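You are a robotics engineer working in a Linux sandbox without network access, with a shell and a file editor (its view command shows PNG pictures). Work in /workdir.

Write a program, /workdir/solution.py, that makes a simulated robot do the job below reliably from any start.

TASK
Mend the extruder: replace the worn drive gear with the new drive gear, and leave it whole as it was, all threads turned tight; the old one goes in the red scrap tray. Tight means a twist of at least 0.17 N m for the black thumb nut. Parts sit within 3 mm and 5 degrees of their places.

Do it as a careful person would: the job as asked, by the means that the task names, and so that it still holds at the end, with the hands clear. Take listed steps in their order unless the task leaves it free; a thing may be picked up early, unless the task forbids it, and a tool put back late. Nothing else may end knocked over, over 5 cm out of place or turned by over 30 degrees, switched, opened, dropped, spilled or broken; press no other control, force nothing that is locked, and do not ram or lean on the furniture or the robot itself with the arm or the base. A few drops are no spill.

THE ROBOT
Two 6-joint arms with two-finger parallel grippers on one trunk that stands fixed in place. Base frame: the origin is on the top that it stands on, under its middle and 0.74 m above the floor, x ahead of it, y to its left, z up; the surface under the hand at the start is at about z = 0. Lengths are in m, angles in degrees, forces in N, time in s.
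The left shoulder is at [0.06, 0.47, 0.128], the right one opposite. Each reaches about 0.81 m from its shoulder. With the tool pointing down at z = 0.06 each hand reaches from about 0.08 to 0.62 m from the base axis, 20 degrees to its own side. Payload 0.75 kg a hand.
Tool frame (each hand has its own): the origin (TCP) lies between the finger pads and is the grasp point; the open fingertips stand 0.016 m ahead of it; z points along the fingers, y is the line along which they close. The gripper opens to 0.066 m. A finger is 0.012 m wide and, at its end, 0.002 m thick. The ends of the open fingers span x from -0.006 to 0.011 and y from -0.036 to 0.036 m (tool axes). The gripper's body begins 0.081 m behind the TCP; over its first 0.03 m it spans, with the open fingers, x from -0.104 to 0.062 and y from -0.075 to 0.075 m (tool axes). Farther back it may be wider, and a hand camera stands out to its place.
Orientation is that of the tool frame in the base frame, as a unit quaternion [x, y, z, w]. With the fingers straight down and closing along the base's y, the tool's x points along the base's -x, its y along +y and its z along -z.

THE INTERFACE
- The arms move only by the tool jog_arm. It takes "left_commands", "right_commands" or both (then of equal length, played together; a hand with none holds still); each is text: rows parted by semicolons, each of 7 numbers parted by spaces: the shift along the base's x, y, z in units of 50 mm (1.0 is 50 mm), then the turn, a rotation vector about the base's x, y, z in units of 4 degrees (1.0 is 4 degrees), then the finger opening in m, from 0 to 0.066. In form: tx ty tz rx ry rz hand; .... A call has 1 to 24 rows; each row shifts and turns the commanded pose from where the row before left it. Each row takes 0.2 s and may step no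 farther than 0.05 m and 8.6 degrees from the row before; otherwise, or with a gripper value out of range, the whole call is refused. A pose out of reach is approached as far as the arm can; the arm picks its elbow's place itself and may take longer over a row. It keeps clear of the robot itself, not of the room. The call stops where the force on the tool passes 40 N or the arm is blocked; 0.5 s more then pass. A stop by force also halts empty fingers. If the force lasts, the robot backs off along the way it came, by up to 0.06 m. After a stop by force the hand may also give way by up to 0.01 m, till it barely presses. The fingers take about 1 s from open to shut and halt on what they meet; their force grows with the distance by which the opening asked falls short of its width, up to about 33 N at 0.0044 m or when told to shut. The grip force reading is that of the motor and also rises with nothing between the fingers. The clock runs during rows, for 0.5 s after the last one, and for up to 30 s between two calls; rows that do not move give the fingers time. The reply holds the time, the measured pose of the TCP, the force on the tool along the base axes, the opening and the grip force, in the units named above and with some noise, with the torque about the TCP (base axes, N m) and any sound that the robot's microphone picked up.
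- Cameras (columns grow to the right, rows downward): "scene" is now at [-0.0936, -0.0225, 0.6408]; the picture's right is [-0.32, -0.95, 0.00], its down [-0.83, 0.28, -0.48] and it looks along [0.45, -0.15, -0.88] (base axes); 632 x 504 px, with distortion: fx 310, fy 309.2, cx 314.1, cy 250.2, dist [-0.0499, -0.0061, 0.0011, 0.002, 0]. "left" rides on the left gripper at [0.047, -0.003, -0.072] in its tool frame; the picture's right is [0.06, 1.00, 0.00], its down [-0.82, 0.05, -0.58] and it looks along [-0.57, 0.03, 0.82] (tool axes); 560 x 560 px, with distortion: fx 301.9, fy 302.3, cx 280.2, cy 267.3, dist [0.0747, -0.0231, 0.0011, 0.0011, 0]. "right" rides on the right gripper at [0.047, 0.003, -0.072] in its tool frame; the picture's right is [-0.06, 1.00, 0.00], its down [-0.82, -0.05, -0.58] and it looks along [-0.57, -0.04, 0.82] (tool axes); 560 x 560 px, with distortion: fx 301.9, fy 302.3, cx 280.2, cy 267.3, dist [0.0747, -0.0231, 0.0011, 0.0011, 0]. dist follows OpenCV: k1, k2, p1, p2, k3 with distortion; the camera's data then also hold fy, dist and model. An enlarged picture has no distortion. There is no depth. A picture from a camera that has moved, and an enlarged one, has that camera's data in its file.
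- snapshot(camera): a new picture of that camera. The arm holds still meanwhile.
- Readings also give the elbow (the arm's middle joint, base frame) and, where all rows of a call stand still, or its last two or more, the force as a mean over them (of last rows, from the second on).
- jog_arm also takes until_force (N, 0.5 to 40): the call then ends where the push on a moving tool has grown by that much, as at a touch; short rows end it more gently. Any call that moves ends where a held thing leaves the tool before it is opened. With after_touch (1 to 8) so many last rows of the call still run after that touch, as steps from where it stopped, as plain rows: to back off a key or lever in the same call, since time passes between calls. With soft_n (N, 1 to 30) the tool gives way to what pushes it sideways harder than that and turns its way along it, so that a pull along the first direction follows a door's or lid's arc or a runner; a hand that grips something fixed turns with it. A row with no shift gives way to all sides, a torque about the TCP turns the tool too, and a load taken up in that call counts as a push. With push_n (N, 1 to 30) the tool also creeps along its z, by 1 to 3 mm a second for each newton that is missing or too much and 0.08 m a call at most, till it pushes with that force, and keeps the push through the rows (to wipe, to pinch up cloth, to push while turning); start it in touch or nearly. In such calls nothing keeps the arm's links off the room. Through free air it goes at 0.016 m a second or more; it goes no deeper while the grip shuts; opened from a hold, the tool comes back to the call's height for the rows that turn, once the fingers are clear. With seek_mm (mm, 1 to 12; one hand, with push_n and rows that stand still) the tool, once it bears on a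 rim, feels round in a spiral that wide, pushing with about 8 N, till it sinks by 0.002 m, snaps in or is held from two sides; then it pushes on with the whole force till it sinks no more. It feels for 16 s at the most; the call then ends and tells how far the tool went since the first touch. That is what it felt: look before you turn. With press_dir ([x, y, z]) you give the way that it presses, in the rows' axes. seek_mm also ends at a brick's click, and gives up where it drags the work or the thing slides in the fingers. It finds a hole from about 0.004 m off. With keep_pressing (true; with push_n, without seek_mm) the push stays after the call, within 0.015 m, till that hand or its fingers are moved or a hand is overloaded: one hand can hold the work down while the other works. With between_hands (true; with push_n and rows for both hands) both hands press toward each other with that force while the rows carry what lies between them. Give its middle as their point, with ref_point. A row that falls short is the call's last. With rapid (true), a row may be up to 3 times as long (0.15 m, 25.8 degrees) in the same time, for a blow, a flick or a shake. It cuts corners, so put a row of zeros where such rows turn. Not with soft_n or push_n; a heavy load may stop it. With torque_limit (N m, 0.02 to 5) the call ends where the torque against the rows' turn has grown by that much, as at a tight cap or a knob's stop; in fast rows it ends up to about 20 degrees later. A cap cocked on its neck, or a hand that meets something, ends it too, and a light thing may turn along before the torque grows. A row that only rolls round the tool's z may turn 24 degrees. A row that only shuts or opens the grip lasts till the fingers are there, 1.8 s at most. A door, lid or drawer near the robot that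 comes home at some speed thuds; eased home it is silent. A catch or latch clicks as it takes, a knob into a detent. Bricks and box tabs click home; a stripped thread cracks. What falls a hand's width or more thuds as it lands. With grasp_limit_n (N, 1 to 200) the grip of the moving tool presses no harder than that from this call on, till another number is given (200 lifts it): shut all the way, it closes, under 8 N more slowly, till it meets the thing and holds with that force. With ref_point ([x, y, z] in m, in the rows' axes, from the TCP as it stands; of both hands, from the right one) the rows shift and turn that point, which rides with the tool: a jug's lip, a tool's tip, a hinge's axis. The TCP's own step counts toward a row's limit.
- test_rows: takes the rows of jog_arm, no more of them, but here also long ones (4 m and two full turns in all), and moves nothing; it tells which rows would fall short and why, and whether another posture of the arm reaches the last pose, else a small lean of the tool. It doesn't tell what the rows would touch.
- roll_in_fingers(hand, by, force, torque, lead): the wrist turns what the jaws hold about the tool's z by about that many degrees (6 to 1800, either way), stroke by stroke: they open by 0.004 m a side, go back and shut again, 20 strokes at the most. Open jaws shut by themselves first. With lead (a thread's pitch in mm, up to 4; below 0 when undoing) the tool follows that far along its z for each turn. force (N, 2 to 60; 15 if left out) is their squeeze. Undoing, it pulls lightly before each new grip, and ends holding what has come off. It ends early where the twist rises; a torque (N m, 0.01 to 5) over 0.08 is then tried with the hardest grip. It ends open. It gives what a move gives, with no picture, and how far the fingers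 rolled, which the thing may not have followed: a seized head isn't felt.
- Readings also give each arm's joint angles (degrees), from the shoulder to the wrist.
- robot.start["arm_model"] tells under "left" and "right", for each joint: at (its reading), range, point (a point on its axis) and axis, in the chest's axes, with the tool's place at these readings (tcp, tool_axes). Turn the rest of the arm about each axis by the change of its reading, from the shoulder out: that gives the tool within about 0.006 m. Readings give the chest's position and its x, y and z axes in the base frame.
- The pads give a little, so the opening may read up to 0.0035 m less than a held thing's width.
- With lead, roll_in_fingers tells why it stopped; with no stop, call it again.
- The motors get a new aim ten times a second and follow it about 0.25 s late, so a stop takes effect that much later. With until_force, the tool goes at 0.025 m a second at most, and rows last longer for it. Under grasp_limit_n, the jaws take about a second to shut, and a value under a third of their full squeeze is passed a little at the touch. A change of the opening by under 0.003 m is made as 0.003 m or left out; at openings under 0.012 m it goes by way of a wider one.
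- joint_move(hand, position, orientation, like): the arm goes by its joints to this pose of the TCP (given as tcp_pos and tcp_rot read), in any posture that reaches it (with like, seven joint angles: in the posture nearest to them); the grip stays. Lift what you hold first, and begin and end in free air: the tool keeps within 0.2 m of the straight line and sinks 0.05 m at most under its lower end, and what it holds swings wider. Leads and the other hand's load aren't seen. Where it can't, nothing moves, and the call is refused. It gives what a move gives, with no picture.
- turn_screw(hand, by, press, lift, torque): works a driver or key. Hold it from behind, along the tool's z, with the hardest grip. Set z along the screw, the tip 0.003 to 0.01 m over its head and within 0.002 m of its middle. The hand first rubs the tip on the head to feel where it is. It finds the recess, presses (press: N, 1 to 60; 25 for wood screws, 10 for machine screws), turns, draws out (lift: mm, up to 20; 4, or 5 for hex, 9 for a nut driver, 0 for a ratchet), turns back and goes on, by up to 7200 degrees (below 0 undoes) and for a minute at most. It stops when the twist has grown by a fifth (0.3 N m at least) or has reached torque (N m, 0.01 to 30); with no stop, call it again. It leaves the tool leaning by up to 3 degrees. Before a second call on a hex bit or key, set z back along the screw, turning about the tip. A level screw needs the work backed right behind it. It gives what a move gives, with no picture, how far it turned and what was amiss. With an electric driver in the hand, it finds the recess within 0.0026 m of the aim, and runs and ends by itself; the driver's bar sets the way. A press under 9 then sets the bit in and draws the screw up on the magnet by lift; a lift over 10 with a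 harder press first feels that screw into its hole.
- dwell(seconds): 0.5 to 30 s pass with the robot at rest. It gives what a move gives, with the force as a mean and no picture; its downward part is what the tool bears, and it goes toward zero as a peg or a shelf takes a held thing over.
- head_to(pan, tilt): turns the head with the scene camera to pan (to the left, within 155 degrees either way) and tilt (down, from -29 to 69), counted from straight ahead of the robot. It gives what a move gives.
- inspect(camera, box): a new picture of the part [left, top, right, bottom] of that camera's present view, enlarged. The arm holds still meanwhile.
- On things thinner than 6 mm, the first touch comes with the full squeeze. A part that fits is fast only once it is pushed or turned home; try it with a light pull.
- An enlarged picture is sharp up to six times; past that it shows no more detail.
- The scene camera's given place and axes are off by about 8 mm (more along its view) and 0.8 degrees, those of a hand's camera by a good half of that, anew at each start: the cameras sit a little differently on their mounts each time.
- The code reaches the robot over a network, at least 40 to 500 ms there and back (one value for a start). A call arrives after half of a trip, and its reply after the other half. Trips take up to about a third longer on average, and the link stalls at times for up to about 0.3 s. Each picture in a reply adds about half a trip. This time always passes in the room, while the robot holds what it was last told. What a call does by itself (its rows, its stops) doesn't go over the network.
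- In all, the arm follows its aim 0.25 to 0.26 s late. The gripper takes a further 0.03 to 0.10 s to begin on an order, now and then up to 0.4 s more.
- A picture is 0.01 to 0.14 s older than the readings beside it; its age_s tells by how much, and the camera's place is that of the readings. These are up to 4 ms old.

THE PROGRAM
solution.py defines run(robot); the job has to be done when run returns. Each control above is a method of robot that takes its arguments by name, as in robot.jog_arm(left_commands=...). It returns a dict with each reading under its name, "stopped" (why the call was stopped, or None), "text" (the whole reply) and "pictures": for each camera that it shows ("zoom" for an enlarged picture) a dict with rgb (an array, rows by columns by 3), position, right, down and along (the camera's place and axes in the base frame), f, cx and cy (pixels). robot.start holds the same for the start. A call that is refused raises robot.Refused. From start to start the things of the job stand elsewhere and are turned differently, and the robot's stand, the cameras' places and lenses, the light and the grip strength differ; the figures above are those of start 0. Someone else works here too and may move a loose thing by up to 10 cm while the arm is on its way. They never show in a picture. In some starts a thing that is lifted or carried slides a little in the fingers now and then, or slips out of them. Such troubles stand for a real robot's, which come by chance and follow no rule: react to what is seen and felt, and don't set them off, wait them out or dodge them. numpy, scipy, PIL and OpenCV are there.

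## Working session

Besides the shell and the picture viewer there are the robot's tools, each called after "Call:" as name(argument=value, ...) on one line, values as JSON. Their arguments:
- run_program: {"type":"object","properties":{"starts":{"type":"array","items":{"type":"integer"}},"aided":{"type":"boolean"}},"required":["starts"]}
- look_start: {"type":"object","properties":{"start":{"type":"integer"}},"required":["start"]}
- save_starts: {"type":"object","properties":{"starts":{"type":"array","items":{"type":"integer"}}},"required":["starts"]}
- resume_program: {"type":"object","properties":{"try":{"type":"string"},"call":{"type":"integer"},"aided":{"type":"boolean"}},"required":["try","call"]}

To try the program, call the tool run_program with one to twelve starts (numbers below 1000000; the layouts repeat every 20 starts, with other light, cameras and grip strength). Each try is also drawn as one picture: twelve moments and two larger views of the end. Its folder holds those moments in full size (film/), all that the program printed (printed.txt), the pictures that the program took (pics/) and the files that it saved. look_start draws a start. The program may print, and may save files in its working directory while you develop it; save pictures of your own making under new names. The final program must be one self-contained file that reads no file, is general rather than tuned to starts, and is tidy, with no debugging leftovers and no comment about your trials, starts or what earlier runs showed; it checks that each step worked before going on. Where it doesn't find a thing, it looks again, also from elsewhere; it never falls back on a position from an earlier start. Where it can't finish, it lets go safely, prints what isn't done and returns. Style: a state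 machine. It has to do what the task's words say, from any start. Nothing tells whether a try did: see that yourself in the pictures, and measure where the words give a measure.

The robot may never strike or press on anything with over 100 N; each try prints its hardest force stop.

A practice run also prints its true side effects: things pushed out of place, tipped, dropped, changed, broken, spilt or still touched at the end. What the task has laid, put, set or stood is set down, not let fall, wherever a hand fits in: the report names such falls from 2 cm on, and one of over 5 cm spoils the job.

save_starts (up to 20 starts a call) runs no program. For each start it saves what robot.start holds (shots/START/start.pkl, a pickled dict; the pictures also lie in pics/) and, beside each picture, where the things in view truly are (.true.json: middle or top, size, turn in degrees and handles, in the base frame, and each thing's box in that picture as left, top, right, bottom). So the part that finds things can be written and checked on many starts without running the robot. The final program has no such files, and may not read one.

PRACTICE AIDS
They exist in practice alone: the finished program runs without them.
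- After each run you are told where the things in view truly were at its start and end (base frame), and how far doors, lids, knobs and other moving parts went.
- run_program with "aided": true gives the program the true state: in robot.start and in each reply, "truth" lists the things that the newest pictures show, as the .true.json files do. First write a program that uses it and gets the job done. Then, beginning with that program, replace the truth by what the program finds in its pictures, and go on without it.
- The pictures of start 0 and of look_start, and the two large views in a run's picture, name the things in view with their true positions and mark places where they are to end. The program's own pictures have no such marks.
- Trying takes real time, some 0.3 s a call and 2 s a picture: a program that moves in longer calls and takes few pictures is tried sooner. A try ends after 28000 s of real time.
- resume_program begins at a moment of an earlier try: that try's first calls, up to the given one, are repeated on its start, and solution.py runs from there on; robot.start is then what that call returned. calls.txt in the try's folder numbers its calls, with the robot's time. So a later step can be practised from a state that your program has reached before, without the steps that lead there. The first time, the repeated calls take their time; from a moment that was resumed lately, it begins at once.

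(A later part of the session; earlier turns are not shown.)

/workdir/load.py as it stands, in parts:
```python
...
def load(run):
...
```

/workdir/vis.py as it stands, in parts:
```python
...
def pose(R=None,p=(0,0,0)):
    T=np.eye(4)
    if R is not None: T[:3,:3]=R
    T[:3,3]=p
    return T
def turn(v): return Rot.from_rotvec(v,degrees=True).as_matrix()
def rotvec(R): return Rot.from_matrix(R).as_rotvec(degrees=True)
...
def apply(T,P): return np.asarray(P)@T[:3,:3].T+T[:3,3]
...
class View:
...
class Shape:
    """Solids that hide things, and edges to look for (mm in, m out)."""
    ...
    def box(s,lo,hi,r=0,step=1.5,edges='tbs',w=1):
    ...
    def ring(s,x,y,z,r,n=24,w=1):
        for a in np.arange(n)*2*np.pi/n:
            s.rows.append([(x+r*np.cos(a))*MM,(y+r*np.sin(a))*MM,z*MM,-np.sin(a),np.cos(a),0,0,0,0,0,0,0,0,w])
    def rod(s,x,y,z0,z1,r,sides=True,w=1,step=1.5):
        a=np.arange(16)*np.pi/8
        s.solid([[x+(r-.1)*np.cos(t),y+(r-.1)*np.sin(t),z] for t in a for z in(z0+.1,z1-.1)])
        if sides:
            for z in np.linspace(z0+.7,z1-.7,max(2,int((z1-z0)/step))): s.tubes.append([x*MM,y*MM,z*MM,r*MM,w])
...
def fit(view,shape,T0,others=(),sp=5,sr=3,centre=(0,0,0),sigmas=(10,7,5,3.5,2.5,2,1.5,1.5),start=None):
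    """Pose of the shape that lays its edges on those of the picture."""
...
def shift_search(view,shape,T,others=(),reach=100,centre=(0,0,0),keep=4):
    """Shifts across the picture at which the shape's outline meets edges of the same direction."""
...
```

View /workdir/tmp/a.png

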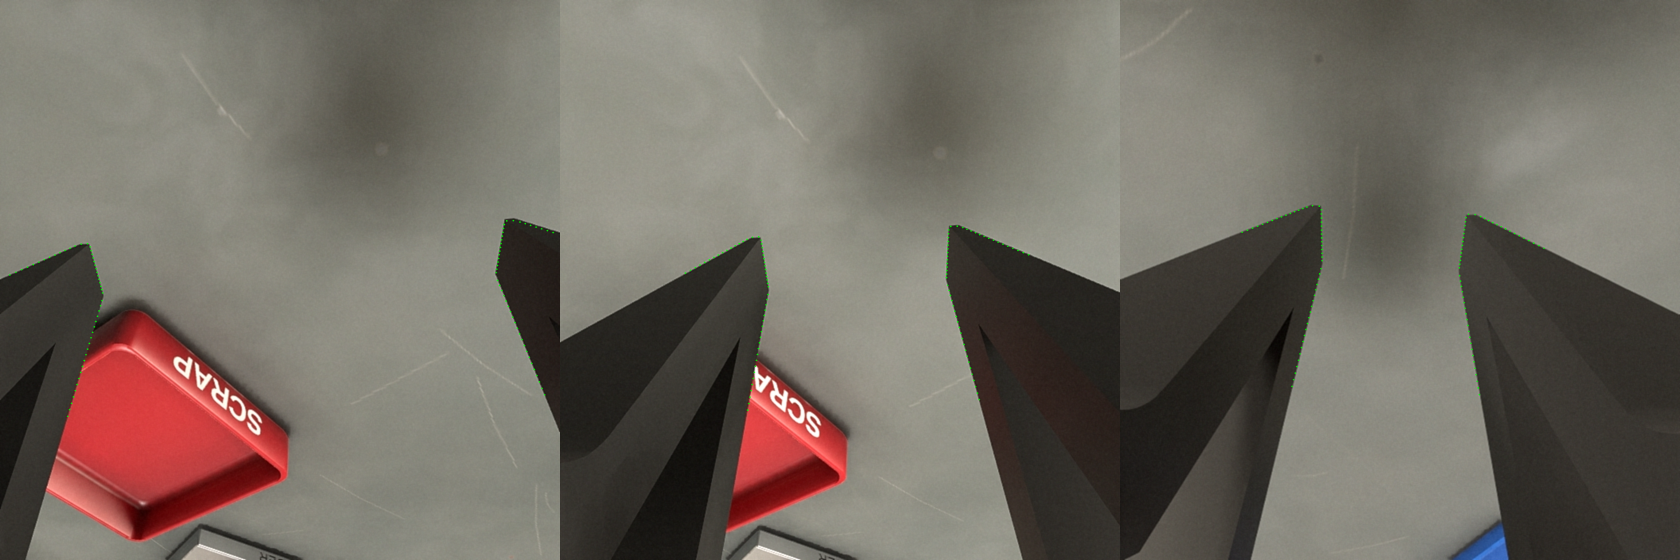

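```bash
cd /workdir; ls; echo; cat vis.py
```

```text
an1.py
an2.py
an3.py
an4.py
calib.py
ctl.py
devlib.py
exp.py
kin.py
link.py
load.py
mont.py
pics
plot.py
runs
shots
solution.py
start0
tmp
vis.py

import numpy as np, cv2
from scipy.spatial import ConvexHull
from scipy.spatial.transform import Rotation as Rot
MM=1e-3
def pose(R=None,p=(0,0,0)):
    T=np.eye(4)
    if R is not None: T[:3,:3]=R
    T[:3,3]=p
    return T
def turn(v): return Rot.from_rotvec(v,degrees=True).as_matrix()
def rotvec(R): return Rot.from_matrix(R).as_rotvec(degrees=True)
inv=np.linalg.inv
def apply(T,P): return np.asarray(P)@T[:3,:3].T+T[:3,3]
def unit(v): return v/np.linalg.norm(v,axis=-1,keepdims=True)

class View:
    def __init__(s,pic):
        rgb=np.ascontiguousarray(pic['rgb']); s.f=pic['f']; s.c=np.array([pic['cx'],pic['cy']],float)
        if pic.get('dist') is not None:
            K=np.array([[s.f,0,s.c[0]],[0,pic['fy'],s.c[1]],[0,0,1]]);K2=K.copy();K2[1,1]=s.f
            rgb=cv2.undistort(rgb,K,np.array(pic['dist'],float),None,K2)
        s.rgb=rgb; s.size=np.array(rgb.shape[1::-1])
        s.img=cv2.GaussianBlur(np.sqrt(rgb.astype(np.float32)+8)*16,(0,0),0.9)
        s.pose=pose(Rot.from_matrix(np.array([pic['right'],pic['down'],pic['along']]).T).as_matrix(),pic['position'])
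    def project(s,P):
        C=apply(inv(s.pose),P); return C[...,:2]/np.maximum(C[...,2:],1e-3)*s.f+s.c
    def rays(s,px):
        px=np.asarray(px,float); return np.concatenate([(px-s.c)/s.f,np.ones(px.shape[:-1]+(1,))],-1)@s.pose[:3,:3].T
    def on_plane(s,px,T,z=0):
        o=apply(inv(T),s.pose[:3,3]); d=s.rays(px)@T[:3,:3]
        return o+d*((z-o[2])/d[...,2:])

class Shape:
    """Solids that hide things, and edges to look for (mm in, m out)."""
    def __init__(s): s.solids=[];s.rows=[];s.tubes=[]
    def solid(s,pts): s.solids.append(ConvexHull(np.array(pts,float)*MM).equations)
    def line(s,a,b,n1=(0,0,0),n2=(0,0,0),r=0,step=1.5,w=1,trim=0.8):
        a,b=np.array(a,float),np.array(b,float);L=np.linalg.norm(b-a);t=(b-a)/L
        n=max(2,int((L-2*trim)/step))
        for u in np.linspace(trim,L-trim,n): s.rows.append([*(a+u*t)*MM,*t,*n1,*n2,r*MM,w])
    def box(s,lo,hi,r=0,step=1.5,edges='tbs',w=1):
        lo,hi=np.array(lo,float),np.array(hi,float);B=(lo,hi);E=np.eye(3)
        k=0.15+0.35*r
        s.solid([[(lo+k,hi-k)[i][0],(lo+k,hi-k)[j][1],(lo+k,hi-k)[l][2]] for i in(0,1) for j in(0,1) for l in(0,1)])
        for ax in range(3):
            u,v=(ax+1)%3,(ax+2)%3
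            for i in(0,1):
                for j in(0,1):
                    a=lo.copy();a[u]=B[i][u];a[v]=B[j][v];b=a.copy();b[ax]=hi[ax]
                    kind='s' if ax==2 else 't' if a[2]==hi[2] else 'b'
                    n1,n2=E[u]*(2*i-1),E[v]*(2*j-1)
                    if kind in edges: s.line(a-r*(n1+n2),b-r*(n1+n2),n1,n2,r,step,w,0.8+r)
    def ring(s,x,y,z,r,n=24,w=1):
        for a in np.arange(n)*2*np.pi/n:
            s.rows.append([(x+r*np.cos(a))*MM,(y+r*np.sin(a))*MM,z*MM,-np.sin(a),np.cos(a),0,0,0,0,0,0,0,0,w])
    def rod(s,x,y,z0,z1,r,sides=True,w=1,step=1.5):
        a=np.arange(16)*np.pi/8
        s.solid([[x+(r-.1)*np.cos(t),y+(r-.1)*np.sin(t),z] for t in a for z in(z0+.1,z1-.1)])
        if sides:
            for z in np.linspace(z0+.7,z1-.7,max(2,int((z1-z0)/step))): s.tubes.append([x*MM,y*MM,z*MM,r*MM,w])
    def edges(s,eye):
        A=np.array(s.rows).reshape(-1,14);P,T,n1,n2,r,w=A[:,:3],A[:,3:6],A[:,6:9],A[:,9:12],A[:,12],A[:,13]
        d=unit(eye-P);f1,f2=(d*n1).sum(1),(d*n2).sum(1)
        plain=~n1.any(1)
        sil=f1*f2<0
        keep=plain|sil|((r==0)&(f1>0)&(f2>0))
        side=unit(np.cross(T,d));side*=np.sign((side*(n1+n2)).sum(1))[:,None]
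        P=P+side*r[:,None]
        P,T,w=P[keep],T[keep],w[keep]
        if s.tubes:
            U=np.array(s.tubes);d=eye[:2]-U[:,:2];L=np.linalg.norm(d,axis=1,keepdims=True);d=d/L
            c=np.minimum(U[:,3:4]/L,1);ok=c[:,0]<.5
            for sg in(1,-1):
                o=(d*c+sg*d[:,::-1]*[-1,1]*np.sqrt(1-c*c))*U[:,3:4]
                P=np.r_[P,np.c_[U[:,:2]+o,U[:,2]][ok]];T=np.r_[T,np.tile([0,0,1.],(ok.sum(),1))];w=np.r_[w,U[ok,4]]
        return P,T,w
    def hides(s,eye,P,grow=0):
        out=np.zeros(len(P),bool);D=P-eye
        for E in s.solids:
            a=E[:,:3]@eye+E[:,3]-grow;b=D@E[:,:3].T
            with np.errstate(divide='ignore',invalid='ignore'): t=-a/b
            out|=np.maximum(np.where(b<0,t,0).max(1),0)<np.minimum(np.where(b>0,t,1).min(1),1)
        return out

def visible(view,shape,T,others=()):
    eye=view.pose[:3,3];e=apply(inv(T),eye)
    P,D,w=shape.edges(e)
    ok=~shape.hides(e,P);W=apply(T,P)
    for sh,To in others:
        Ti=inv(To);ok&=~sh.hides(apply(Ti,eye),apply(Ti,W),0.7*MM)
    px=view.project(W);ok&=((px>4)&(px<view.size-5)).all(1)
    ok&=np.linalg.norm(np.cross(D,unit(e-P)),axis=1)>0.15
    return P[ok],D[ok],w[ok]
def normals(view,T,P,D):
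    px=view.project(apply(T,P));t=unit(view.project(apply(T,P+1e-4*D))-px)
    return px,t,t[:,::-1]*[-1,1]
def profiles(view,px,t,n,reach):
    k=np.arange(-reach-2,reach+3)
    acc=0
    for o in(-2,0,2):
        G=(px[:,None]+o*t[:,None]+k[None,:,None]*n[:,None]).astype(np.float32)
        acc=acc+cv2.remap(view.img,G[...,0],G[...,1],cv2.INTER_LINEAR,borderMode=cv2.BORDER_REPLICATE)/3
    return np.linalg.norm(acc[:,2:]-acc[:,:-2],axis=2)/2
def find_edges(view,px,t,n,sigma):
    reach=int(np.ceil(2.5*sigma))+1
    g=profiles(view,px,t,n,reach);a,b,c=g[:,:-2],g[:,1:-1],g[:,2:]
    peak=(b>=a)&(b>c)
    d=np.arange(-reach,reach+1)+np.clip(0.5*(a-c)/np.minimum(a-2*b+c,-1e-6),-.5,.5)
    strength=np.where(peak,b*b/(b*b+36),0)
    i=np.argmax(strength*np.exp(-d*d/(2*sigma*sigma)),1);r=np.arange(len(px))
    return d[r,i],strength[r,i]
def fit(view,shape,T0,others=(),sp=5,sr=3,centre=(0,0,0),sigmas=(10,7,5,3.5,2.5,2,1.5,1.5),start=None):
    """Pose of the shape that lays its edges on those of the picture."""
    T=T0.copy() if start is None else start.copy();centre=np.array(centre,float)
    prior=1/np.r_[np.ones(3)*np.array(sp)*MM,np.ones(3)*np.radians(sr)]**2
    for k,sg in enumerate(sigmas):
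        if k%3==0: P,D,w=visible(view,shape,T,others)
        if len(P)<12: return T,0,None
        px,t,n=normals(view,T,P,D);d,st=find_edges(view,px,t,n,sg)
        C=apply(inv(view.pose)@T,P);g=np.c_[n,-(n*C[:,:2]).sum(1)/C[:,2]]*(view.f/C[:,2:])
        g=g@(inv(view.pose)@T)[:3,:3];J=np.c_[g,np.cross(P-centre,g)]
        X=inv(T0)@T;off=np.r_[apply(X,centre)-centre,np.radians(rotvec(X[:3,:3]))]
        x=np.zeros(6)
        for s in(sg,.7*sg,.5*sg):
            W=w*st/(1+((d-J@x)/s)**2)**2/(4*max(1,sg/2)**2)
            H=J.T@(J*W[:,None])+np.diag(prior);x=np.linalg.solve(H,J.T@(W*d)-prior*off)
        R=turn(np.degrees(x[3:]));T=T@pose(R,centre-R@centre+x[:3])
    e=d-J@x
    return T,float((w*st*np.exp(-e*e/2/1.2**2)).sum()/w.sum()),dict(P=P,D=D,w=w,e=e,st=st,H=H,px=px+d[:,None]*n,n=n)
def overlay(view,items,scale=2):
    im=cv2.resize(view.rgb[...,::-1],None,fx=scale,fy=scale,interpolation=cv2.INTER_CUBIC)
    for k,(sh,T) in enumerate(items):
        P,D,w=visible(view,sh,T,items[:k]+items[k+1:])
        for p in (view.project(apply(T,P))+.5)*scale-.5: cv2.circle(im,(int(p[0]*8),int(p[1]*8)),8,[(0,255,0),(255,255,0),(255,0,255),(0,255,255)][k%4],-1,cv2.LINE_AA,3)
    return im
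def shift_search(view,shape,T,others=(),reach=100,centre=(0,0,0),keep=4):
    """Shifts across the picture at which the shape's outline meets edges of the same direction."""
    P,D,w=visible(view,shape,T,others);px,t,n=normals(view,T,P,D)
    k=3;sm=cv2.resize(view.img,None,fx=1/k,fy=1/k,interpolation=cv2.INTER_AREA)
    gx,gy=cv2.Sobel(sm,cv2.CV_32F,1,0)/8,cv2.Sobel(sm,cv2.CV_32F,0,1)/8
    mag=np.linalg.norm(np.hypot(gx,gy),axis=2)
    r=reach//k;maps=[]
    for a in np.arange(12)*np.pi/12:
        g=np.linalg.norm(gx*np.cos(a)+gy*np.sin(a),axis=2)
        m=(g/(mag+1e-3))**8*mag**2/(mag**2+100)
        maps.append(np.pad(cv2.GaussianBlur(m,(0,0),1),r+1,constant_values=0.1))
    S=np.zeros((2*r+1,2*r+1))
    for (x,y),b,wi in zip(np.round((px-1)/k).astype(int)+1,np.round(np.arctan2(n[:,1],n[:,0])/np.pi*12).astype(int)%12,w):
        S+=wi*maps[b][y:y+2*r+1,x:x+2*r+1]
    ys,xs=np.nonzero(S>=cv2.dilate(S,np.ones((5,5))));o=np.argsort(-S[ys,xs])[:keep]
    c=apply(T,centre);out=[];eye=view.pose[:3,3]
    for y,x in zip(ys[o],xs[o]):
        a,b=unit(c-eye),unit(view.rays(view.project(c)+(np.array([x,y])-r)*k))
        out.append(pose(None,(b-a)*np.linalg.norm(c-eye))@T)
    return out
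```

```bash
cd /workdir; cat ctl.py; echo ------; cat link.py; echo ------; cat exp.py; echo -----; cat load.py
```

```text
JOINTS=[0,1,3,4,5,6]
UNITS=np.array([50,50,50,4,4,4.])
def gap(A,B): return np.r_[(B[:3,3]-A[:3,3])/MM,rotvec(B[:3,:3]@A[:3,:3].T)]
def moved(T,e): return pose(turn(e[3:])@T[:3,:3],T[:3,3]+e[:3]*MM)
def downward(heading,lean=0): return turn([0,0,heading])@turn([0,180-lean,0])
def shifted(T,v): return pose(T[:3,:3],T[:3,3]+v)
UP=np.array([0,0,1.])
class Arm:
    def __init__(s,link,side):
        s.link=link;s.side=side;st=link.robot.start;m=st['arm_model'][side]
        chest=np.array(st['chest position'])
        s.at,s.range=np.array(m['at'])[JOINTS],np.array(m['range'])[JOINTS]
        s.points,s.axes=np.array(m['point'])[JOINTS]+chest,unit(np.array(m['axis'])[JOINTS])
        s.home=pose(Rot.from_matrix(np.array(m['tool_axes']).T).as_matrix(),m['tcp']+chest)
        s.opening=0.066
        s.lag=np.array([0,-.8,-.4,0,0,0, .08,1.15,.4,.05,.08,.2])
        s.cov=np.diag(np.array([.05,.4,.3,.1,.1,.1, .04,.3,.15,.04,.05,.1])**2)
        s.update(st);s.cmd=s.pose;s.aim=s.q.copy()
    def fk(s,q):
        T=np.eye(4);ax=[];pt=[]
        for R,a,p in zip(turn(s.axes*(q-s.at)[:,None]),s.axes,s.points):
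            ax.append(T[:3,:3]@a);pt.append(apply(T,p));T=T@pose(R,p-R@p)
        T=T@s.home
        return T,np.c_[np.cross(ax,T[:3,3]-np.array(pt))*np.pi/180/MM,ax].T
    def ik(s,T,q):
        q=q.copy()
        for _ in range(40):
            F,J=s.fk(q);e=gap(F,T)
            d=np.linalg.solve(J.T@J+1e-4*np.eye(6),J.T@e);q+=d/max(1,np.abs(d).max()/15)
            q[2]=max(q[2],16)
            if np.abs(d).max()<1e-3: break
        return q
    def update(s,r):
        s.r=r;q=np.array(r[s.side+'_joint angles'])[JOINTS]
        T=pose(Rot.from_quat(r[s.side+'_tcp_rot']).as_matrix(),r[s.side+'_tcp_pos'])
        F,J=s.fk(q);W=1/np.array([.1,.1,.1,.08,.08,.08])**2
        s.q=q+np.linalg.solve(J.T@(J*W[:,None])+np.eye(6)/.04**2,J.T@(W*gap(F,T)))
        s.pose=s.fk(s.q)[0]
        s.force=np.array(r[s.side+'_wrist_force']);s.width=r[s.side+'_opening']
    def send(s,aims,hold=2,**opt):
        rows=[];T=s.cmd
        for q in aims:
            N=s.fk(q)[0];e=gap(T,N);n=int(max(np.linalg.norm(e[:3])/49,np.linalg.norm(e[3:])/8.5))+1
            for k in range(n,0,-1):
                row=np.round(gap(T,N)/k/UNITS,3);rows.append(row);T=moved(T,row*UNITS)
        rows+=[np.zeros(6)]*hold
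        for k in range(0,len(rows),24):
            text=';'.join(' '.join('%.4f'%v for v in(*row,s.opening)) for row in rows[k:k+24])
            r=s.link.call('jog_arm',**{s.side+'_commands':text},**opt)
            if r['stopped']: break
        if len(aims): s.aim=aims[-1].copy();s.cmd=T
        return r
    def follow(s,qs,hold=2,learn=True,**opt):
        q0=q=s.q;b,w=s.lag[:6],np.maximum(s.lag[6:],0);way=np.clip((s.aim-q-b)/(w+1e-6),-1,1);aims=[];run=np.zeros(6)
        for qn in qs:
            d=qn-q;new=np.where(abs(d)>.02,np.sign(d),way);run=np.where(run*d<0,0,run)+d
            if np.abs((new-way)*w).max()>.3: aims.append(q+b+new*w)
            aims.append(qn+b+new*w);q=qn;way=new
        r=s.send(aims,hold,**opt)
        far=np.abs(s.q-q0)[:5].max()
        s.cov[:6,:6]+=np.diag((np.array([.3,1,.6,.3,.5,.3])*min(.4,.01+.01*far))**2)
        if learn and not r['stopped']:
            Ji=inv(s.fk(s.q)[1]);H=np.c_[np.eye(6),np.diag(way)]
            loose=np.where(np.abs(run)>.15,.03,w+.03)
            R=Ji@np.diag(np.array([.35,.35,.35,.2,.2,.2])**2)@Ji.T+np.diag(loose**2)
            G=s.cov@H.T@inv(H@s.cov@H.T+R)
            s.lag=s.lag+G@(s.aim-s.q-H@s.lag);s.cov=s.cov-G@H@s.cov
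        return r
    def anchor(s,T=None):
        q=s.q+s.lag[:6] if T is None else s.ik(T,s.q)+s.lag[:6];T=s.fk(q)[0]
        T=pose(Rot.from_quat(np.round(Rot.from_matrix(T[:3,:3]).as_quat(),3)).as_matrix(),np.round(T[:3,3],3))
        r=s.link.call('joint_move',hand=s.side,position=T[:3,3].tolist(),orientation=Rot.from_matrix(T[:3,:3]).as_quat().tolist(),like=np.insert(q,2,0).tolist())
        s.aim=s.ik(T,q);s.cmd=T
        return r
    def path(s,stops,step=25,turn_step=7):
        qs=[s.q];A=s.pose
        for T in stops:
            e=gap(A,T);n=int(max(np.linalg.norm(e[:3])/step,np.linalg.norm(e[3:])/turn_step))+1
            for k in range(1,n+1): qs.append(s.ik(moved(A,e*k/n),qs[-1]))
            A=T
        return qs[1:]
    def line(s,*stops,step=25,**opt): return s.follow(s.path(stops,step),**opt)
------
import pickle
np.set_printoptions(precision=2, suppress=True, linewidth=160)
class Link:
    def __init__(s,robot):
        s.robot=robot;s.log=[];s.arms={h:Arm(s,h) for h in('left','right')}
    def call(s,name,**kw):
        r=getattr(s.robot,name)(**kw)
        for a in s.arms.values():
            if a.side+'_tcp_pos' in r: a.update(r)
        d={k:v for k,v in r.items() if k!='pictures'}
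        d['pictures']={k:{a:b for a,b in v.items() if a!='rgb'} for k,v in r.get('pictures',{}).items()}
        d['dev']={h:dict(q=a.q,aim=a.aim,pose=a.pose,lag=a.lag) for h,a in s.arms.items()}
        s.log.append((name,kw,d))
        return r
    def save(s): pickle.dump(s.log,open('log.pkl','wb'))
def truth(r,name):
    for t in r.get('truth',[]):
        if t['name']==name: return t
def run(robot):
    K=Link(robot)
    try: main(K)
    finally: K.save()
------
def main(K):
    A=K.arms['right'];L=K.arms['left']
    e=truth(K.robot.start,'extruder'); c=np.array(e['centre']); yaw=e['yaw']
    for a in (A,L): a.anchor()
    L.line(pose(downward(-60),[0.2,0.33,0.2]))
    T0=pose(downward(yaw+150),[c[0]-.01,c[1]-.01,0.14])
    A.line(shifted(T0,UP*.01),T0)
    print(gap(A.pose,T0),A.lag)
    rng=np.random.default_rng(0)
    for k in range(14):
        T=moved(T0,np.r_[rng.normal(0,[3,3,1] if k<7 else [.7,.7,.7]),0,0,0])
        for i in range(2):
            A.line(shifted(T,UP*.006),shifted(T,UP*.003),T)
            print(gap(A.pose,T)[:3],end=' ')
        K.call('inspect',camera='right',box=[140,0,420,280])
        T=shifted(T,-UP*.005);A.line(T,step=2.6);print(gap(A.pose,T))
        K.call('inspect',camera='right',box=[140,0,420,280])
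    print(A.lag)
-----
import pickle,glob,json,cv2,numpy as np
def load(run):
    d=glob.glob('/workdir/runs/%03d_*'%run)[0] if isinstance(run,int) else run
    L=pickle.load(open(d+'/log.pkl','rb'))
    files=[f for f in sorted(glob.glob(d+'/pics/*.png'),key=lambda f:int(f.split('/')[-1].split('_')[0])) if not f.split('/')[-1].startswith('000')]
    out=[];k=0
    for i,(n,kw,r) in enumerate(L):
        for c,p in r['pictures'].items():
            p=dict(p);p['rgb']=cv2.imread(files[k])[...,::-1];p['file']=files[k];k+=1
            out.append((i,n,kw,r,p))
    return L,out
```

```bash
cd /workdir; cat an2.py; echo ------; cat an4.py; echo ------; cat calib.py; echo -----; cat mont.py; cat shots/0/pics/*scene*.true.json | head -80
```

```text
from calib import *; from load import *; from mont import mont
np.set_printoptions(precision=2, suppress=True, linewidth=160)
L,pics=load(4)
def model(p,k=0,full=True):
    s=Shape()
    s.box((-65,-50,0),(65,50,p['bh']),r=p['br'],step=3)
    s.box((-34,-15,79),(34,15,89))
    s.ring(0,0,89,p['hr']);s.ring(-24,0,89,p['hr'])
    s.rod(24,0,94,103,12.2,sides=False);s.ring(24,0,p['nz'],p['nr'],48);s.ring(24,0,p['nz'],p['nb'])
    s.box((-p['px'],-p['py'],p['pz0']),(p['px'],p['py'],58),r=p['pr'],edges='tbs' if full else '')
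    s.box((-p['hx'],-p['hy'],p['bh']),(p['hx'],p['hy'],p['hz']),edges='tbs' if full else '')
    s.box((-21,-21,8),(21,21,53),edges='')
    if full:
        for x in(-1,1):
            for y in(-1,1): s.ring(x*p['sx'],y*p['sx'],p['sz'],p['sr'],12)
        s.ring(0,0,p['t1'],p['tr'],12);s.ring(-24,0,p['t2'],p['tr'],12);s.ring(24,0,p['t3'],p['tr'],12)
    return s
par=dict(bh=8,br=1,hr=3.2,nz=103,nr=12.2,nb=3.1,px=30,py=21,pz0=52,pr=1,hx=27,hy=27,hz=16,sx=15.5,sz=58.3,sr=2.6,t1=88,t2=88,t3=102,tr=1.9)
M=model(par,0,False);T0=pose(turn([-1,4,-3.5])@turn([0,0,-96]),[0.232,-0.014,-0.004]);V=[];Ts=[]
for i,n,kw,r,p in pics:
    if n!='inspect': continue
    v=View(p)
    res=[fit(v,M,T0,sp=20,sr=5,centre=(0,0,.07),start=S) for S in shift_search(v,M,T0,centre=(0,0,.07))]
    T,sc,_=max(res,key=lambda x:x[1]);V.append(v);Ts.append(T)
k=560/660
print('holder corner',tri([V[0],V[1],V[9]],[Ts[0],Ts[1],Ts[9]],[np.array([177,209])*k,np.array([968-660,124])*k,np.array([1479-1320,1033-660])*k]))
print('plate corner',tri([V[0],V[1],V[9]],[Ts[0],Ts[1],Ts[9]],[np.array([142,276])*k,np.array([920-660,150])*k,np.array([1473-1320,1112-660])*k]))
print('screw',tri([V[0],V[1],V[9]],[Ts[0],Ts[1],Ts[9]],[np.array([215,301])*k,np.array([958-660,232])*k,np.array([1529-1320,1086-660])*k]))
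calibrate(model,par,list(par),V,Ts,sigs=(8,8,6,5,4,3,2.5,2,1.5,1.5))
T00=pose(turn([0,0,-96]),[0.238,0,0])
for T in Ts: print((apply(T,[0,0,.089])-apply(T00,[0,0,.089]))*1e3,rotvec(T[:3,:3]@T00[:3,:3].T))
pickle.dump(Ts,open('tmp/Ts4.pkl','wb'))
M=model(par);mont([overlay(V[i],[(M,Ts[i])]) for i in(1,3)],'tmp/a.png',2,800)
------
from calib import *; from load import *; from mont import mont
np.set_printoptions(precision=2, suppress=True, linewidth=160)
L,pics=load(6)
def fingers(p,w):
    s=Shape()
    for sg in(-1,1):
        y=w/2+p['d'];Ln=22
        A=np.array([2.5+p['h'],sg*y,16]);B=np.array([2.5-p['h'],sg*y,16]);A2=A+[0,sg*p['t'],0]
        s.line(A,B,step=.6,trim=.6);s.line(A,A2,step=.4,trim=.3)
        s.line(B,B+np.array([-p['kb']/Ln,sg*p['ki']/Ln,-1])*Ln,step=1,trim=1)
        s.line(A2,A2+np.array([p['ka']/Ln,sg*p['ko']/Ln,-1])*Ln*.7,step=1,trim=1)
    return s
par=dict(d=-.5,h=5,t=1.5,kb=5,ki=.5,ka=5,ko=10)
V=[];Ts=[];W=[]
for i,n,kw,r,p in pics[-10:]:
    h=kw['camera'];v=View(p);V.append(v);W.append(r['dev'] and L[i-1][2][h+'_opening']*1e3)
    T=r['dev'][h]['pose'];print(h,W[-1],(inv(T)@v.pose)[:3,3]*1e3,rotvec((inv(T)@v.pose)[:3,:3]))
    Ts.append(T)
T0=list(Ts)
def tipsonly(w):
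    s=fingers(par,w);return s
for k,v in enumerate(V):
    M=fingers(par,W[k]);res=[fit(v,M,T0[k],sp=3,sr=.3,centre=(.047,0,-.072),start=S) for S in shift_search(v,M,T0[k],reach=60)]
    Ts[k]=max(res,key=lambda x:x[1])[0]
import calib
for it in range(3):
    for k in range(10): Ts[k]=pose(T0[k][:3,:3],apply(Ts[k],[0,0,.016])-T0[k][:3,:3]@[0,0,.016])
    calibrate(lambda p,k:fingers(p,W[k]),par,list(par),V,Ts,sigs=(12,8,6,4,3,2) if it==0 else (3,2,1.5),centre=(.047,0,-.072),sp=3,sr=.05)
for k in range(10): X=inv(T0[k])@Ts[k];print((apply(X,[0,0,.016])-[0,0,.016])*1e3,rotvec(X[:3,:3]))
mont([overlay(V[i],[(fingers(par,W[i]),Ts[i])]) for i in(0,2,8)],'tmp/a.png',3,560)
------
from vis import *
def calibrate(build,par,free,views,Ts,others=None,sigs=(6,5,4,3,2.5,2,1.5,1.5),centre=(0,0,.07),refit=True,sp=20,sr=8):
    """build(par,k)->Shape. Gauss-Newton on dimensions with the poses marginalised"""
    for sg in sigs:
        H=np.eye(len(free))*0.05;b=np.zeros(len(free));scs=[]
        for k,v in enumerate(views):
            M=build(par,k);oth=others[k] if others else ()
            Ts[k],sc,_=fit(v,M,Ts[k],oth,sp=sp,sr=sr,centre=centre,sigmas=(max(sg,2),2,1.5));scs.append(sc)
            T=Ts[k];e=apply(inv(T),v.pose[:3,3]);P0,D0,w0=M.edges(e)
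            P,D,w=visible(v,M,T,oth)
            idx=[np.argmin(np.abs(P0-p).sum(1)) for p in P]
            px,t,n=normals(v,T,P,D);d,st=find_edges(v,px,t,n,sg)
            C=apply(inv(v.pose)@T,P);g=np.c_[n,-(n*C[:,:2]).sum(1)/C[:,2]]*(v.f/C[:,2:]);g=g@(inv(v.pose)@T)[:3,:3]
            J=np.c_[g,np.cross(P-centre,g)];A=[]
            for f in free:
                for eps in(1e-5,-1e-5):
                    P1=build({**par,f:par[f]+eps},k).edges(e)[0]
                    if P1.shape==P0.shape and np.abs(P1-P0).max()<1e-6: break
                A.append(((P1-P0)[idx]*g).sum(1)/eps if P1.shape==P0.shape else np.zeros(len(P)))
            A=np.array(A).T;W=st/(1+(d/sg)**2)**2
            Hp=inv(J.T@(J*W[:,None])+np.diag(1/np.r_[np.ones(3)*np.array(sp)*MM,np.ones(3)*np.radians(sr)]**2));B=A.T@(J*W[:,None])
            H+=A.T@(A*W[:,None])-B@Hp@B.T;b+=A.T@(W*d)-B@Hp@J.T@(W*d)
        x=np.linalg.solve(H,b)
        for f,dx in zip(free,x): par[f]+=np.clip(dx,-2,2)
    print(' '.join('%s=%.2f(%.2f)'%(f,par[f],s) for f,s in zip(free,np.sqrt(np.diag(inv(H))))));print('scores',np.round(scs,2))
    return par
def tri(views,Ts,pxs):
    A=np.zeros((3,3));b=np.zeros(3)
    for v,T,px in zip(views,Ts,pxs):
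        o=apply(inv(T),v.pose[:3,3]);d=unit(v.rays(px)@T[:3,:3]);M=np.eye(3)-np.outer(d,d);A+=M;b+=M@o
    return np.linalg.solve(A,b)*1e3
-----
import sys, cv2, numpy as np
def mont(files, out, cols=3, size=520, rot=()):
    ims=[]
    for i,f in enumerate(files):
        im=cv2.imread(f) if isinstance(f,str) else f
        if i in rot: im=im[::-1,::-1].copy()
        s=size/max(im.shape[:2])
        im=cv2.resize(im,None,fx=s,fy=s,interpolation=cv2.INTER_AREA if s<1 else cv2.INTER_CUBIC)
        c=np.zeros((size,size,3),np.uint8); c[:im.shape[0],:im.shape[1]]=im[:size,:size]
        if isinstance(f,str): cv2.putText(c,'/'.join(f.split('/')[-3::2])[:-4],(3,14),0,0.45,(0,255,255),1)
        ims.append(c)
    while len(ims)%cols: ims.append(np.zeros((size,size,3),np.uint8))
    cv2.imwrite(out,np.vstack([np.hstack(ims[i:i+cols]) for i in range(0,len(ims),cols)]))
if __name__=='__main__':
    mont(sys.argv[4:],sys.argv[1],int(sys.argv[2]),int(sys.argv[3]))
{"time_s": 0.0, "things": [{"name": "extruder", "centre": [0.32, 0.005, 0.051], "size": [0.13, 0.1, 0.102], "yaw": -112.0, "tilt": 0, "foot_top_z": [0.0, 0.102], "box": [221, 211, 282, 255]}, {"name": "new drive gear", "centre": [0.305, 0.196, 0.016], "size": [0.022, 0.021, 0.02], "yaw": -65.0, "tilt": 0, "foot_top_z": [0.006, 0.026], "box": [165, 255, 177, 266]}, {"name": "extruder cover", "centre": [0.32, 0.005, 0.084], "size": [0.068, 0.03, 0.01], "yaw": -112.0, "tilt": 0, "foot_top_z": [0.079, 0.089], "box": [230, 209, 263, 224]}, {"name": "black thumb nut", "centre": [0.311, -0.017, 0.096], "size": [0.025, 0.024, 0.014], "yaw": -112.0, "tilt": 0, "foot_top_z": [0.089, 0.103], "box": [250, 207, 263, 219]}, {"name": "scrap", "top": [0.274, -0.19, 0.004], "size": [0.104, 0.104], "yaw": -75.0}, {"name": "red scrap tray",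 "centre": [0.274, -0.19, 0.013], "size": [0.11, 0.11, 0.025], "yaw": -75.0, "tilt": 0, "foot_top_z": [0.0, 0.025], "box": [305, 199, 369, 255]}, {"name": "blue parts tray", "centre": [0.305, 0.196, 0.006], "size": [0.1, 0.1, 0.011], "yaw": -65.0, "tilt": 0, "foot_top_z": [0.0, 0.011], "box": [145, 237, 203, 292]}, {"name": "extruder leaflet", "centre": [0.529, 0.02, 0.133], "size": [0.42, 0.193, 0.265], "yaw": -91.0, "tilt": 0, "foot_top_z": [0.0, 0.265], "box": [94, 55, 315, 224]}, {"name": "teal refill coil", "centre": [0.5, 0.42, 0.018], "size": [0.124, 0.124, 0.036], "yaw": -172.0, "tilt": 0, "foot_top_z": [0.0, 0.036], "box": [47, 197, 105, 247]}]}
```

```bash
cd /workdir; ls runs; ls runs/012_start2/pics | head -40; python3 mont.py tmp/a.png 3 560 start0/pics/000_scene.png runs/012_start2/pics/$(ls runs/012_start2/pics | grep zoom | grep png | head -1) runs/004_start1/pics/$(ls runs/004_start1/pics | grep zoom | grep png | head -1); nproc
```

```text
002_start0
003_start0
004_start1
005_start2
006_start2
007_start2
008_start2
009_start2
010_start2
011_start2
012_start2
000_left.json
000_left.png
000_right.json
000_right.png
000_scene.json
000_scene.png
008_zoom.json
008_zoom.png
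011_zoom.json
011_zoom.png
014_zoom.json
014_zoom.png
017_zoom.json
017_zoom.png
020_zoom.json
020_zoom.png
023_zoom.json
023_zoom.png
026_zoom.json
026_zoom.png
029_zoom.json
029_zoom.png
032_zoom.json
032_zoom.png
035_zoom.json
035_zoom.png
038_zoom.json
038_zoom.png
041_zoom.json
041_zoom.png
044_zoom.json
044_zoom.png
047_zoom.json
047_zoom.png
050_zoom.json
050_zoom.png
053_zoom.json
053_zoom.png
056_zoom.json
056_zoom.png
2
```

View /workdir/tmp/a.png

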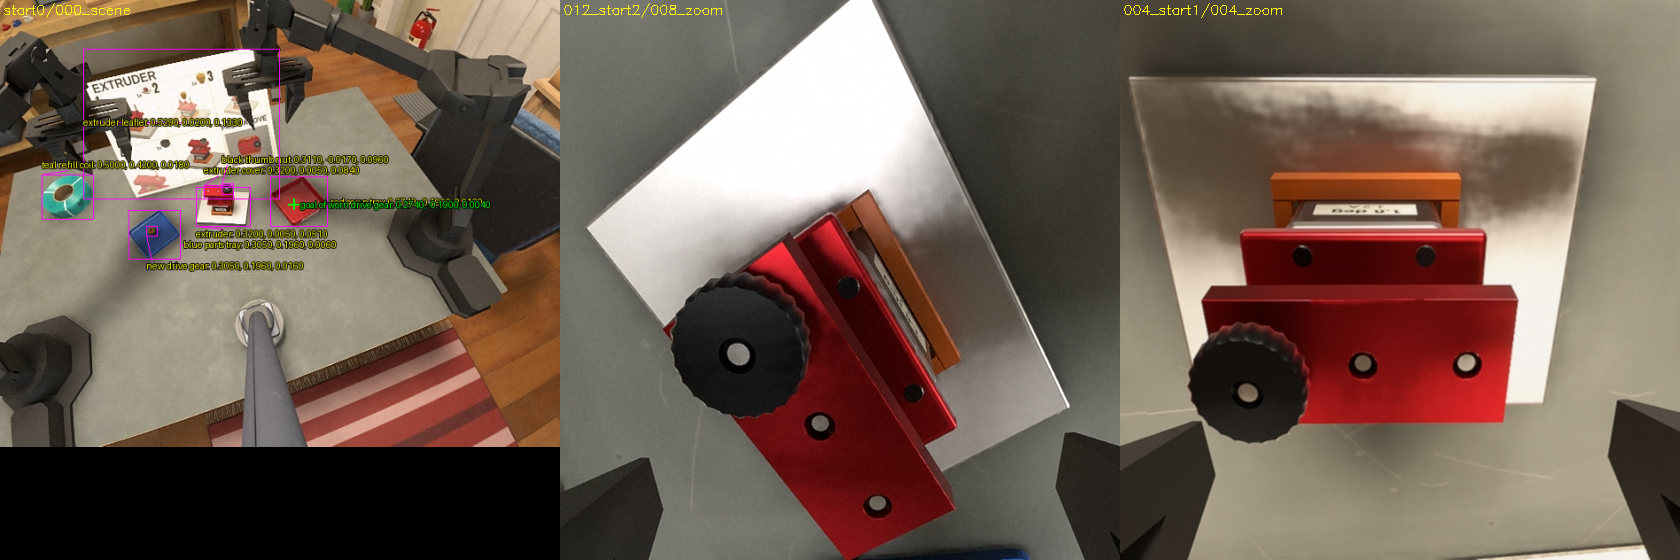

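```bash
cd /workdir; cat > an5.py <<'EOF'
from calib import *; from load import *; from mont import mont
exec(open('ctl.py').read())
np.set_printoptions(precision=2, suppress=True, linewidth=160)
L,pics=load(12)
def model():
    s=Shape()
    s.box((-65,-50,0),(65,50,12),r=1.3,step=3)
    s.box((-34,-15,79),(34,15,89))
    s.ring(0,0,89,3.25);s.ring(-24,0,89,3.25)
    s.rod(24,0,94,103,12.2,sides=False);s.ring(24,0,103.4,11.85,48);s.ring(24,0,103.4,3.3)
    s.box((-31,-21,53),(31,21,58),r=1.1)
    s.box((-27.3,-27.3,12),(27.3,27.3,22.7))
    s.box((-21,-21,8),(21,21,53),edges='')
    for x in(-1,1):
        for y in(-1,1): s.ring(x*15.5,y*15.5,58.7,2.35,12)
    return s
import json
e=[t for t in json.load(open(glob.glob('shots/2/pics/*scene*.true.json')[0]))['things'] if t['name']=='extruder'][0]
T00=pose(turn([0,0,e['yaw']]),[*e['centre'][:2],0]);M=model();T=None
for i,n,kw,r,p in pics:
    if n!='inspect': continue
    v=View(p)
    if T is None:
        res=[fit(v,M,T00,sp=20,sr=5,centre=(0,0,.07),start=S) for S in shift_search(v,M,T00,centre=(0,0,.07),reach=150)]
        T,sc,_=max(res,key=lambda x:x[1])
    T,sc,_=fit(v,M,T,sp=20,sr=5,centre=(0,0,.07))
    print(i,'%.2f'%sc,(apply(T,[0,0,.089])-apply(T00,[0,0,.089]))*1e3,rotvec(T[:3,:3]@T00[:3,:3].T),r['dev']['right']['pose'][:3,3]*1e3,r['dev']['right']['q'])
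EOF
python3 an5.py
```

```text
6 0.79 [-3.69 -0.43  0.09] [1.04 3.65 0.15] [356.45 -17.28 138.51] [ 56.72  41.42  43.86   0.11  94.95 -30.51]
8 0.79 [-3.37 -0.65  0.35] [1.05 3.65 0.11] [356.29 -17.27 135.39] [ 56.75  41.37  44.55   0.1   94.36 -30.51]
11 0.79 [-3.5  -0.54  0.07] [1.07 3.67 0.13] [356.6  -18.5  138.59] [ 56.69  41.29  44.1   -0.01  95.01 -30.49]
13 0.78 [-3.21 -0.49 -0.01] [1.06 3.64 0.1 ] [356.7  -18.15 136.3 ] [ 56.7   41.23  44.64  -0.01  94.43 -30.29]
16 0.79 [-2.93 -0.45  0.22] [0.92 3.82 0.14] [360.43 -13.82 132.47] [ 56.63  43.59  41.08  -0.04  95.99 -30.31]
18 0.79 [-2.89 -0.47  0.27] [1.02 3.71 0.12] [360.41 -13.85 130.67] [ 56.62  43.48  41.62  -0.01  95.53 -30.31]
21 0.80 [-3.83 -0.41 -0.06] [1.06 3.62 0.11] [353.67 -19.02 141.8 ] [ 56.99  40.11  45.6   -0.2   94.19 -29.9 ]
23 0.78 [-3.39 -0.76 -0.14] [1.07 3.59 0.02] [352.99 -19.25 134.58] [ 57.03  40.    47.19  -0.19  92.91 -30.1 ]
26 0.79 [-3.95 -0.58 -0.41] [1.03 3.57 0.1 ] [350.05 -18.28 142.8 ] [ 57.31  39.52  46.47  -0.07  93.76 -29.8 ]
28 0.77 [-2.87 -0.85 -0.51] [ 1.04  3.53 -0.02] [349.56 -18.57 129.9 ] [ 57.31  40.01  48.06  -0.02  92.46 -29.8 ]
31 0.79 [-3.51 -0.48 -0.1 ] [1.08 3.63 0.07] [353.99 -19.61 137.63] [ 56.89  40.26  46.13  -0.1   93.81 -30.19]
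33 0.78 [-3.51 -0.47 -0.07] [1.08 3.64 0.04] [353.9  -19.51 134.89] [ 56.9   40.19  46.79  -0.1   93.2  -30.19]
36 0.80 [-3.64 -0.54 -0.01] [0.93 3.71 0.21] [356.85 -14.37 140.79] [ 56.9   42.43  41.59   0.01  96.19 -30.4 ]
38 0.79 [-3.   -0.76  0.25] [1.   3.65 0.1 ] [357.23 -13.99 131.31] [ 56.9   42.41  43.45  -0.02  94.44 -30.01]
41 0.79 [-3.59 -0.28  0.02] [1.04 3.69 0.15] [357.79 -17.39 138.52] [ 56.68  41.94  42.93  -0.09  95.61 -30.3 ]
43 0.78 [-3.06 -0.76  0.19] [1.03 3.67 0.07] [357.66 -17.27 130.33] [ 56.7   41.84  44.68  -0.11  94.05 -30.29]
46 0.79 [-3.47 -0.63  0.22] [1.03 3.65 0.14] [357.28 -17.03 137.54] [ 56.71  41.66  43.62   0.01  94.98 -30.31]
48 0.78 [-3.13 -0.5  -0.07] [1.06 3.66 0.08] [357.07 -17.43 132.5 ] [ 56.7   41.5   44.88   0.01  93.98 -30.31]
51 0.79 [-3.49 -0.52  0.02] [1.05 3.65 0.13] [355.62 -17.87 139.  ] [ 56.81  41.01  44.52   0.    94.62 -30.21]
53 0.78 [-3.35 -0.45 -0.03] [1.07 3.64 0.05] [355.57 -17.94 133.61] [ 56.8   40.93  45.7    0.01  93.59 -30.21]
56 0.79 [-3.6  -0.46 -0.11] [1.04 3.64 0.14] [355.63 -17.54 140.01] [ 56.83  40.83  44.64  -0.    94.42 -30.2 ]
58 0.80 [-3.52 -0.62  0.05] [1.02 3.59 0.08] [355.97 -17.2  136.71] [ 56.86  40.82  45.3   -0.13  93.7  -30.2 ]
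61 0.79 [-3.64 -0.68  0.13] [1.04 3.66 0.15] [356.48 -17.38 140.18] [ 56.76  40.96  44.38  -0.01  94.49 -30.51]
63 0.79 [-3.53 -0.74  0.17] [1.04 3.63 0.09] [356.34 -16.85 135.91] [ 56.77  41.03  45.08   0.08  93.77 -30.5 ]
66 0.79 [-3.56 -0.44 -0.17] [1.05 3.65 0.12] [355.87 -17.67 138.59] [ 56.83  41.02  44.58  -0.09  94.48 -30.11]
68 0.79 [-3.53 -0.63  0.2 ] [1.06 3.63 0.08] [356.16 -17.4  135.02] [ 56.81  40.95  45.38  -0.08  93.65 -30.29]
71 0.80 [-3.87 -0.38  0.04] [1.01 3.69 0.22] [357.48 -18.39 144.43] [ 56.64  40.95  43.59  -0.08  95.26 -30.4 ]
73 0.79 [-3.35 -0.51  0.2 ] [1.03 3.64 0.08] [357.15 -17.66 135.07] [ 56.68  41.07  45.15  -0.01  93.77 -30.39]
```

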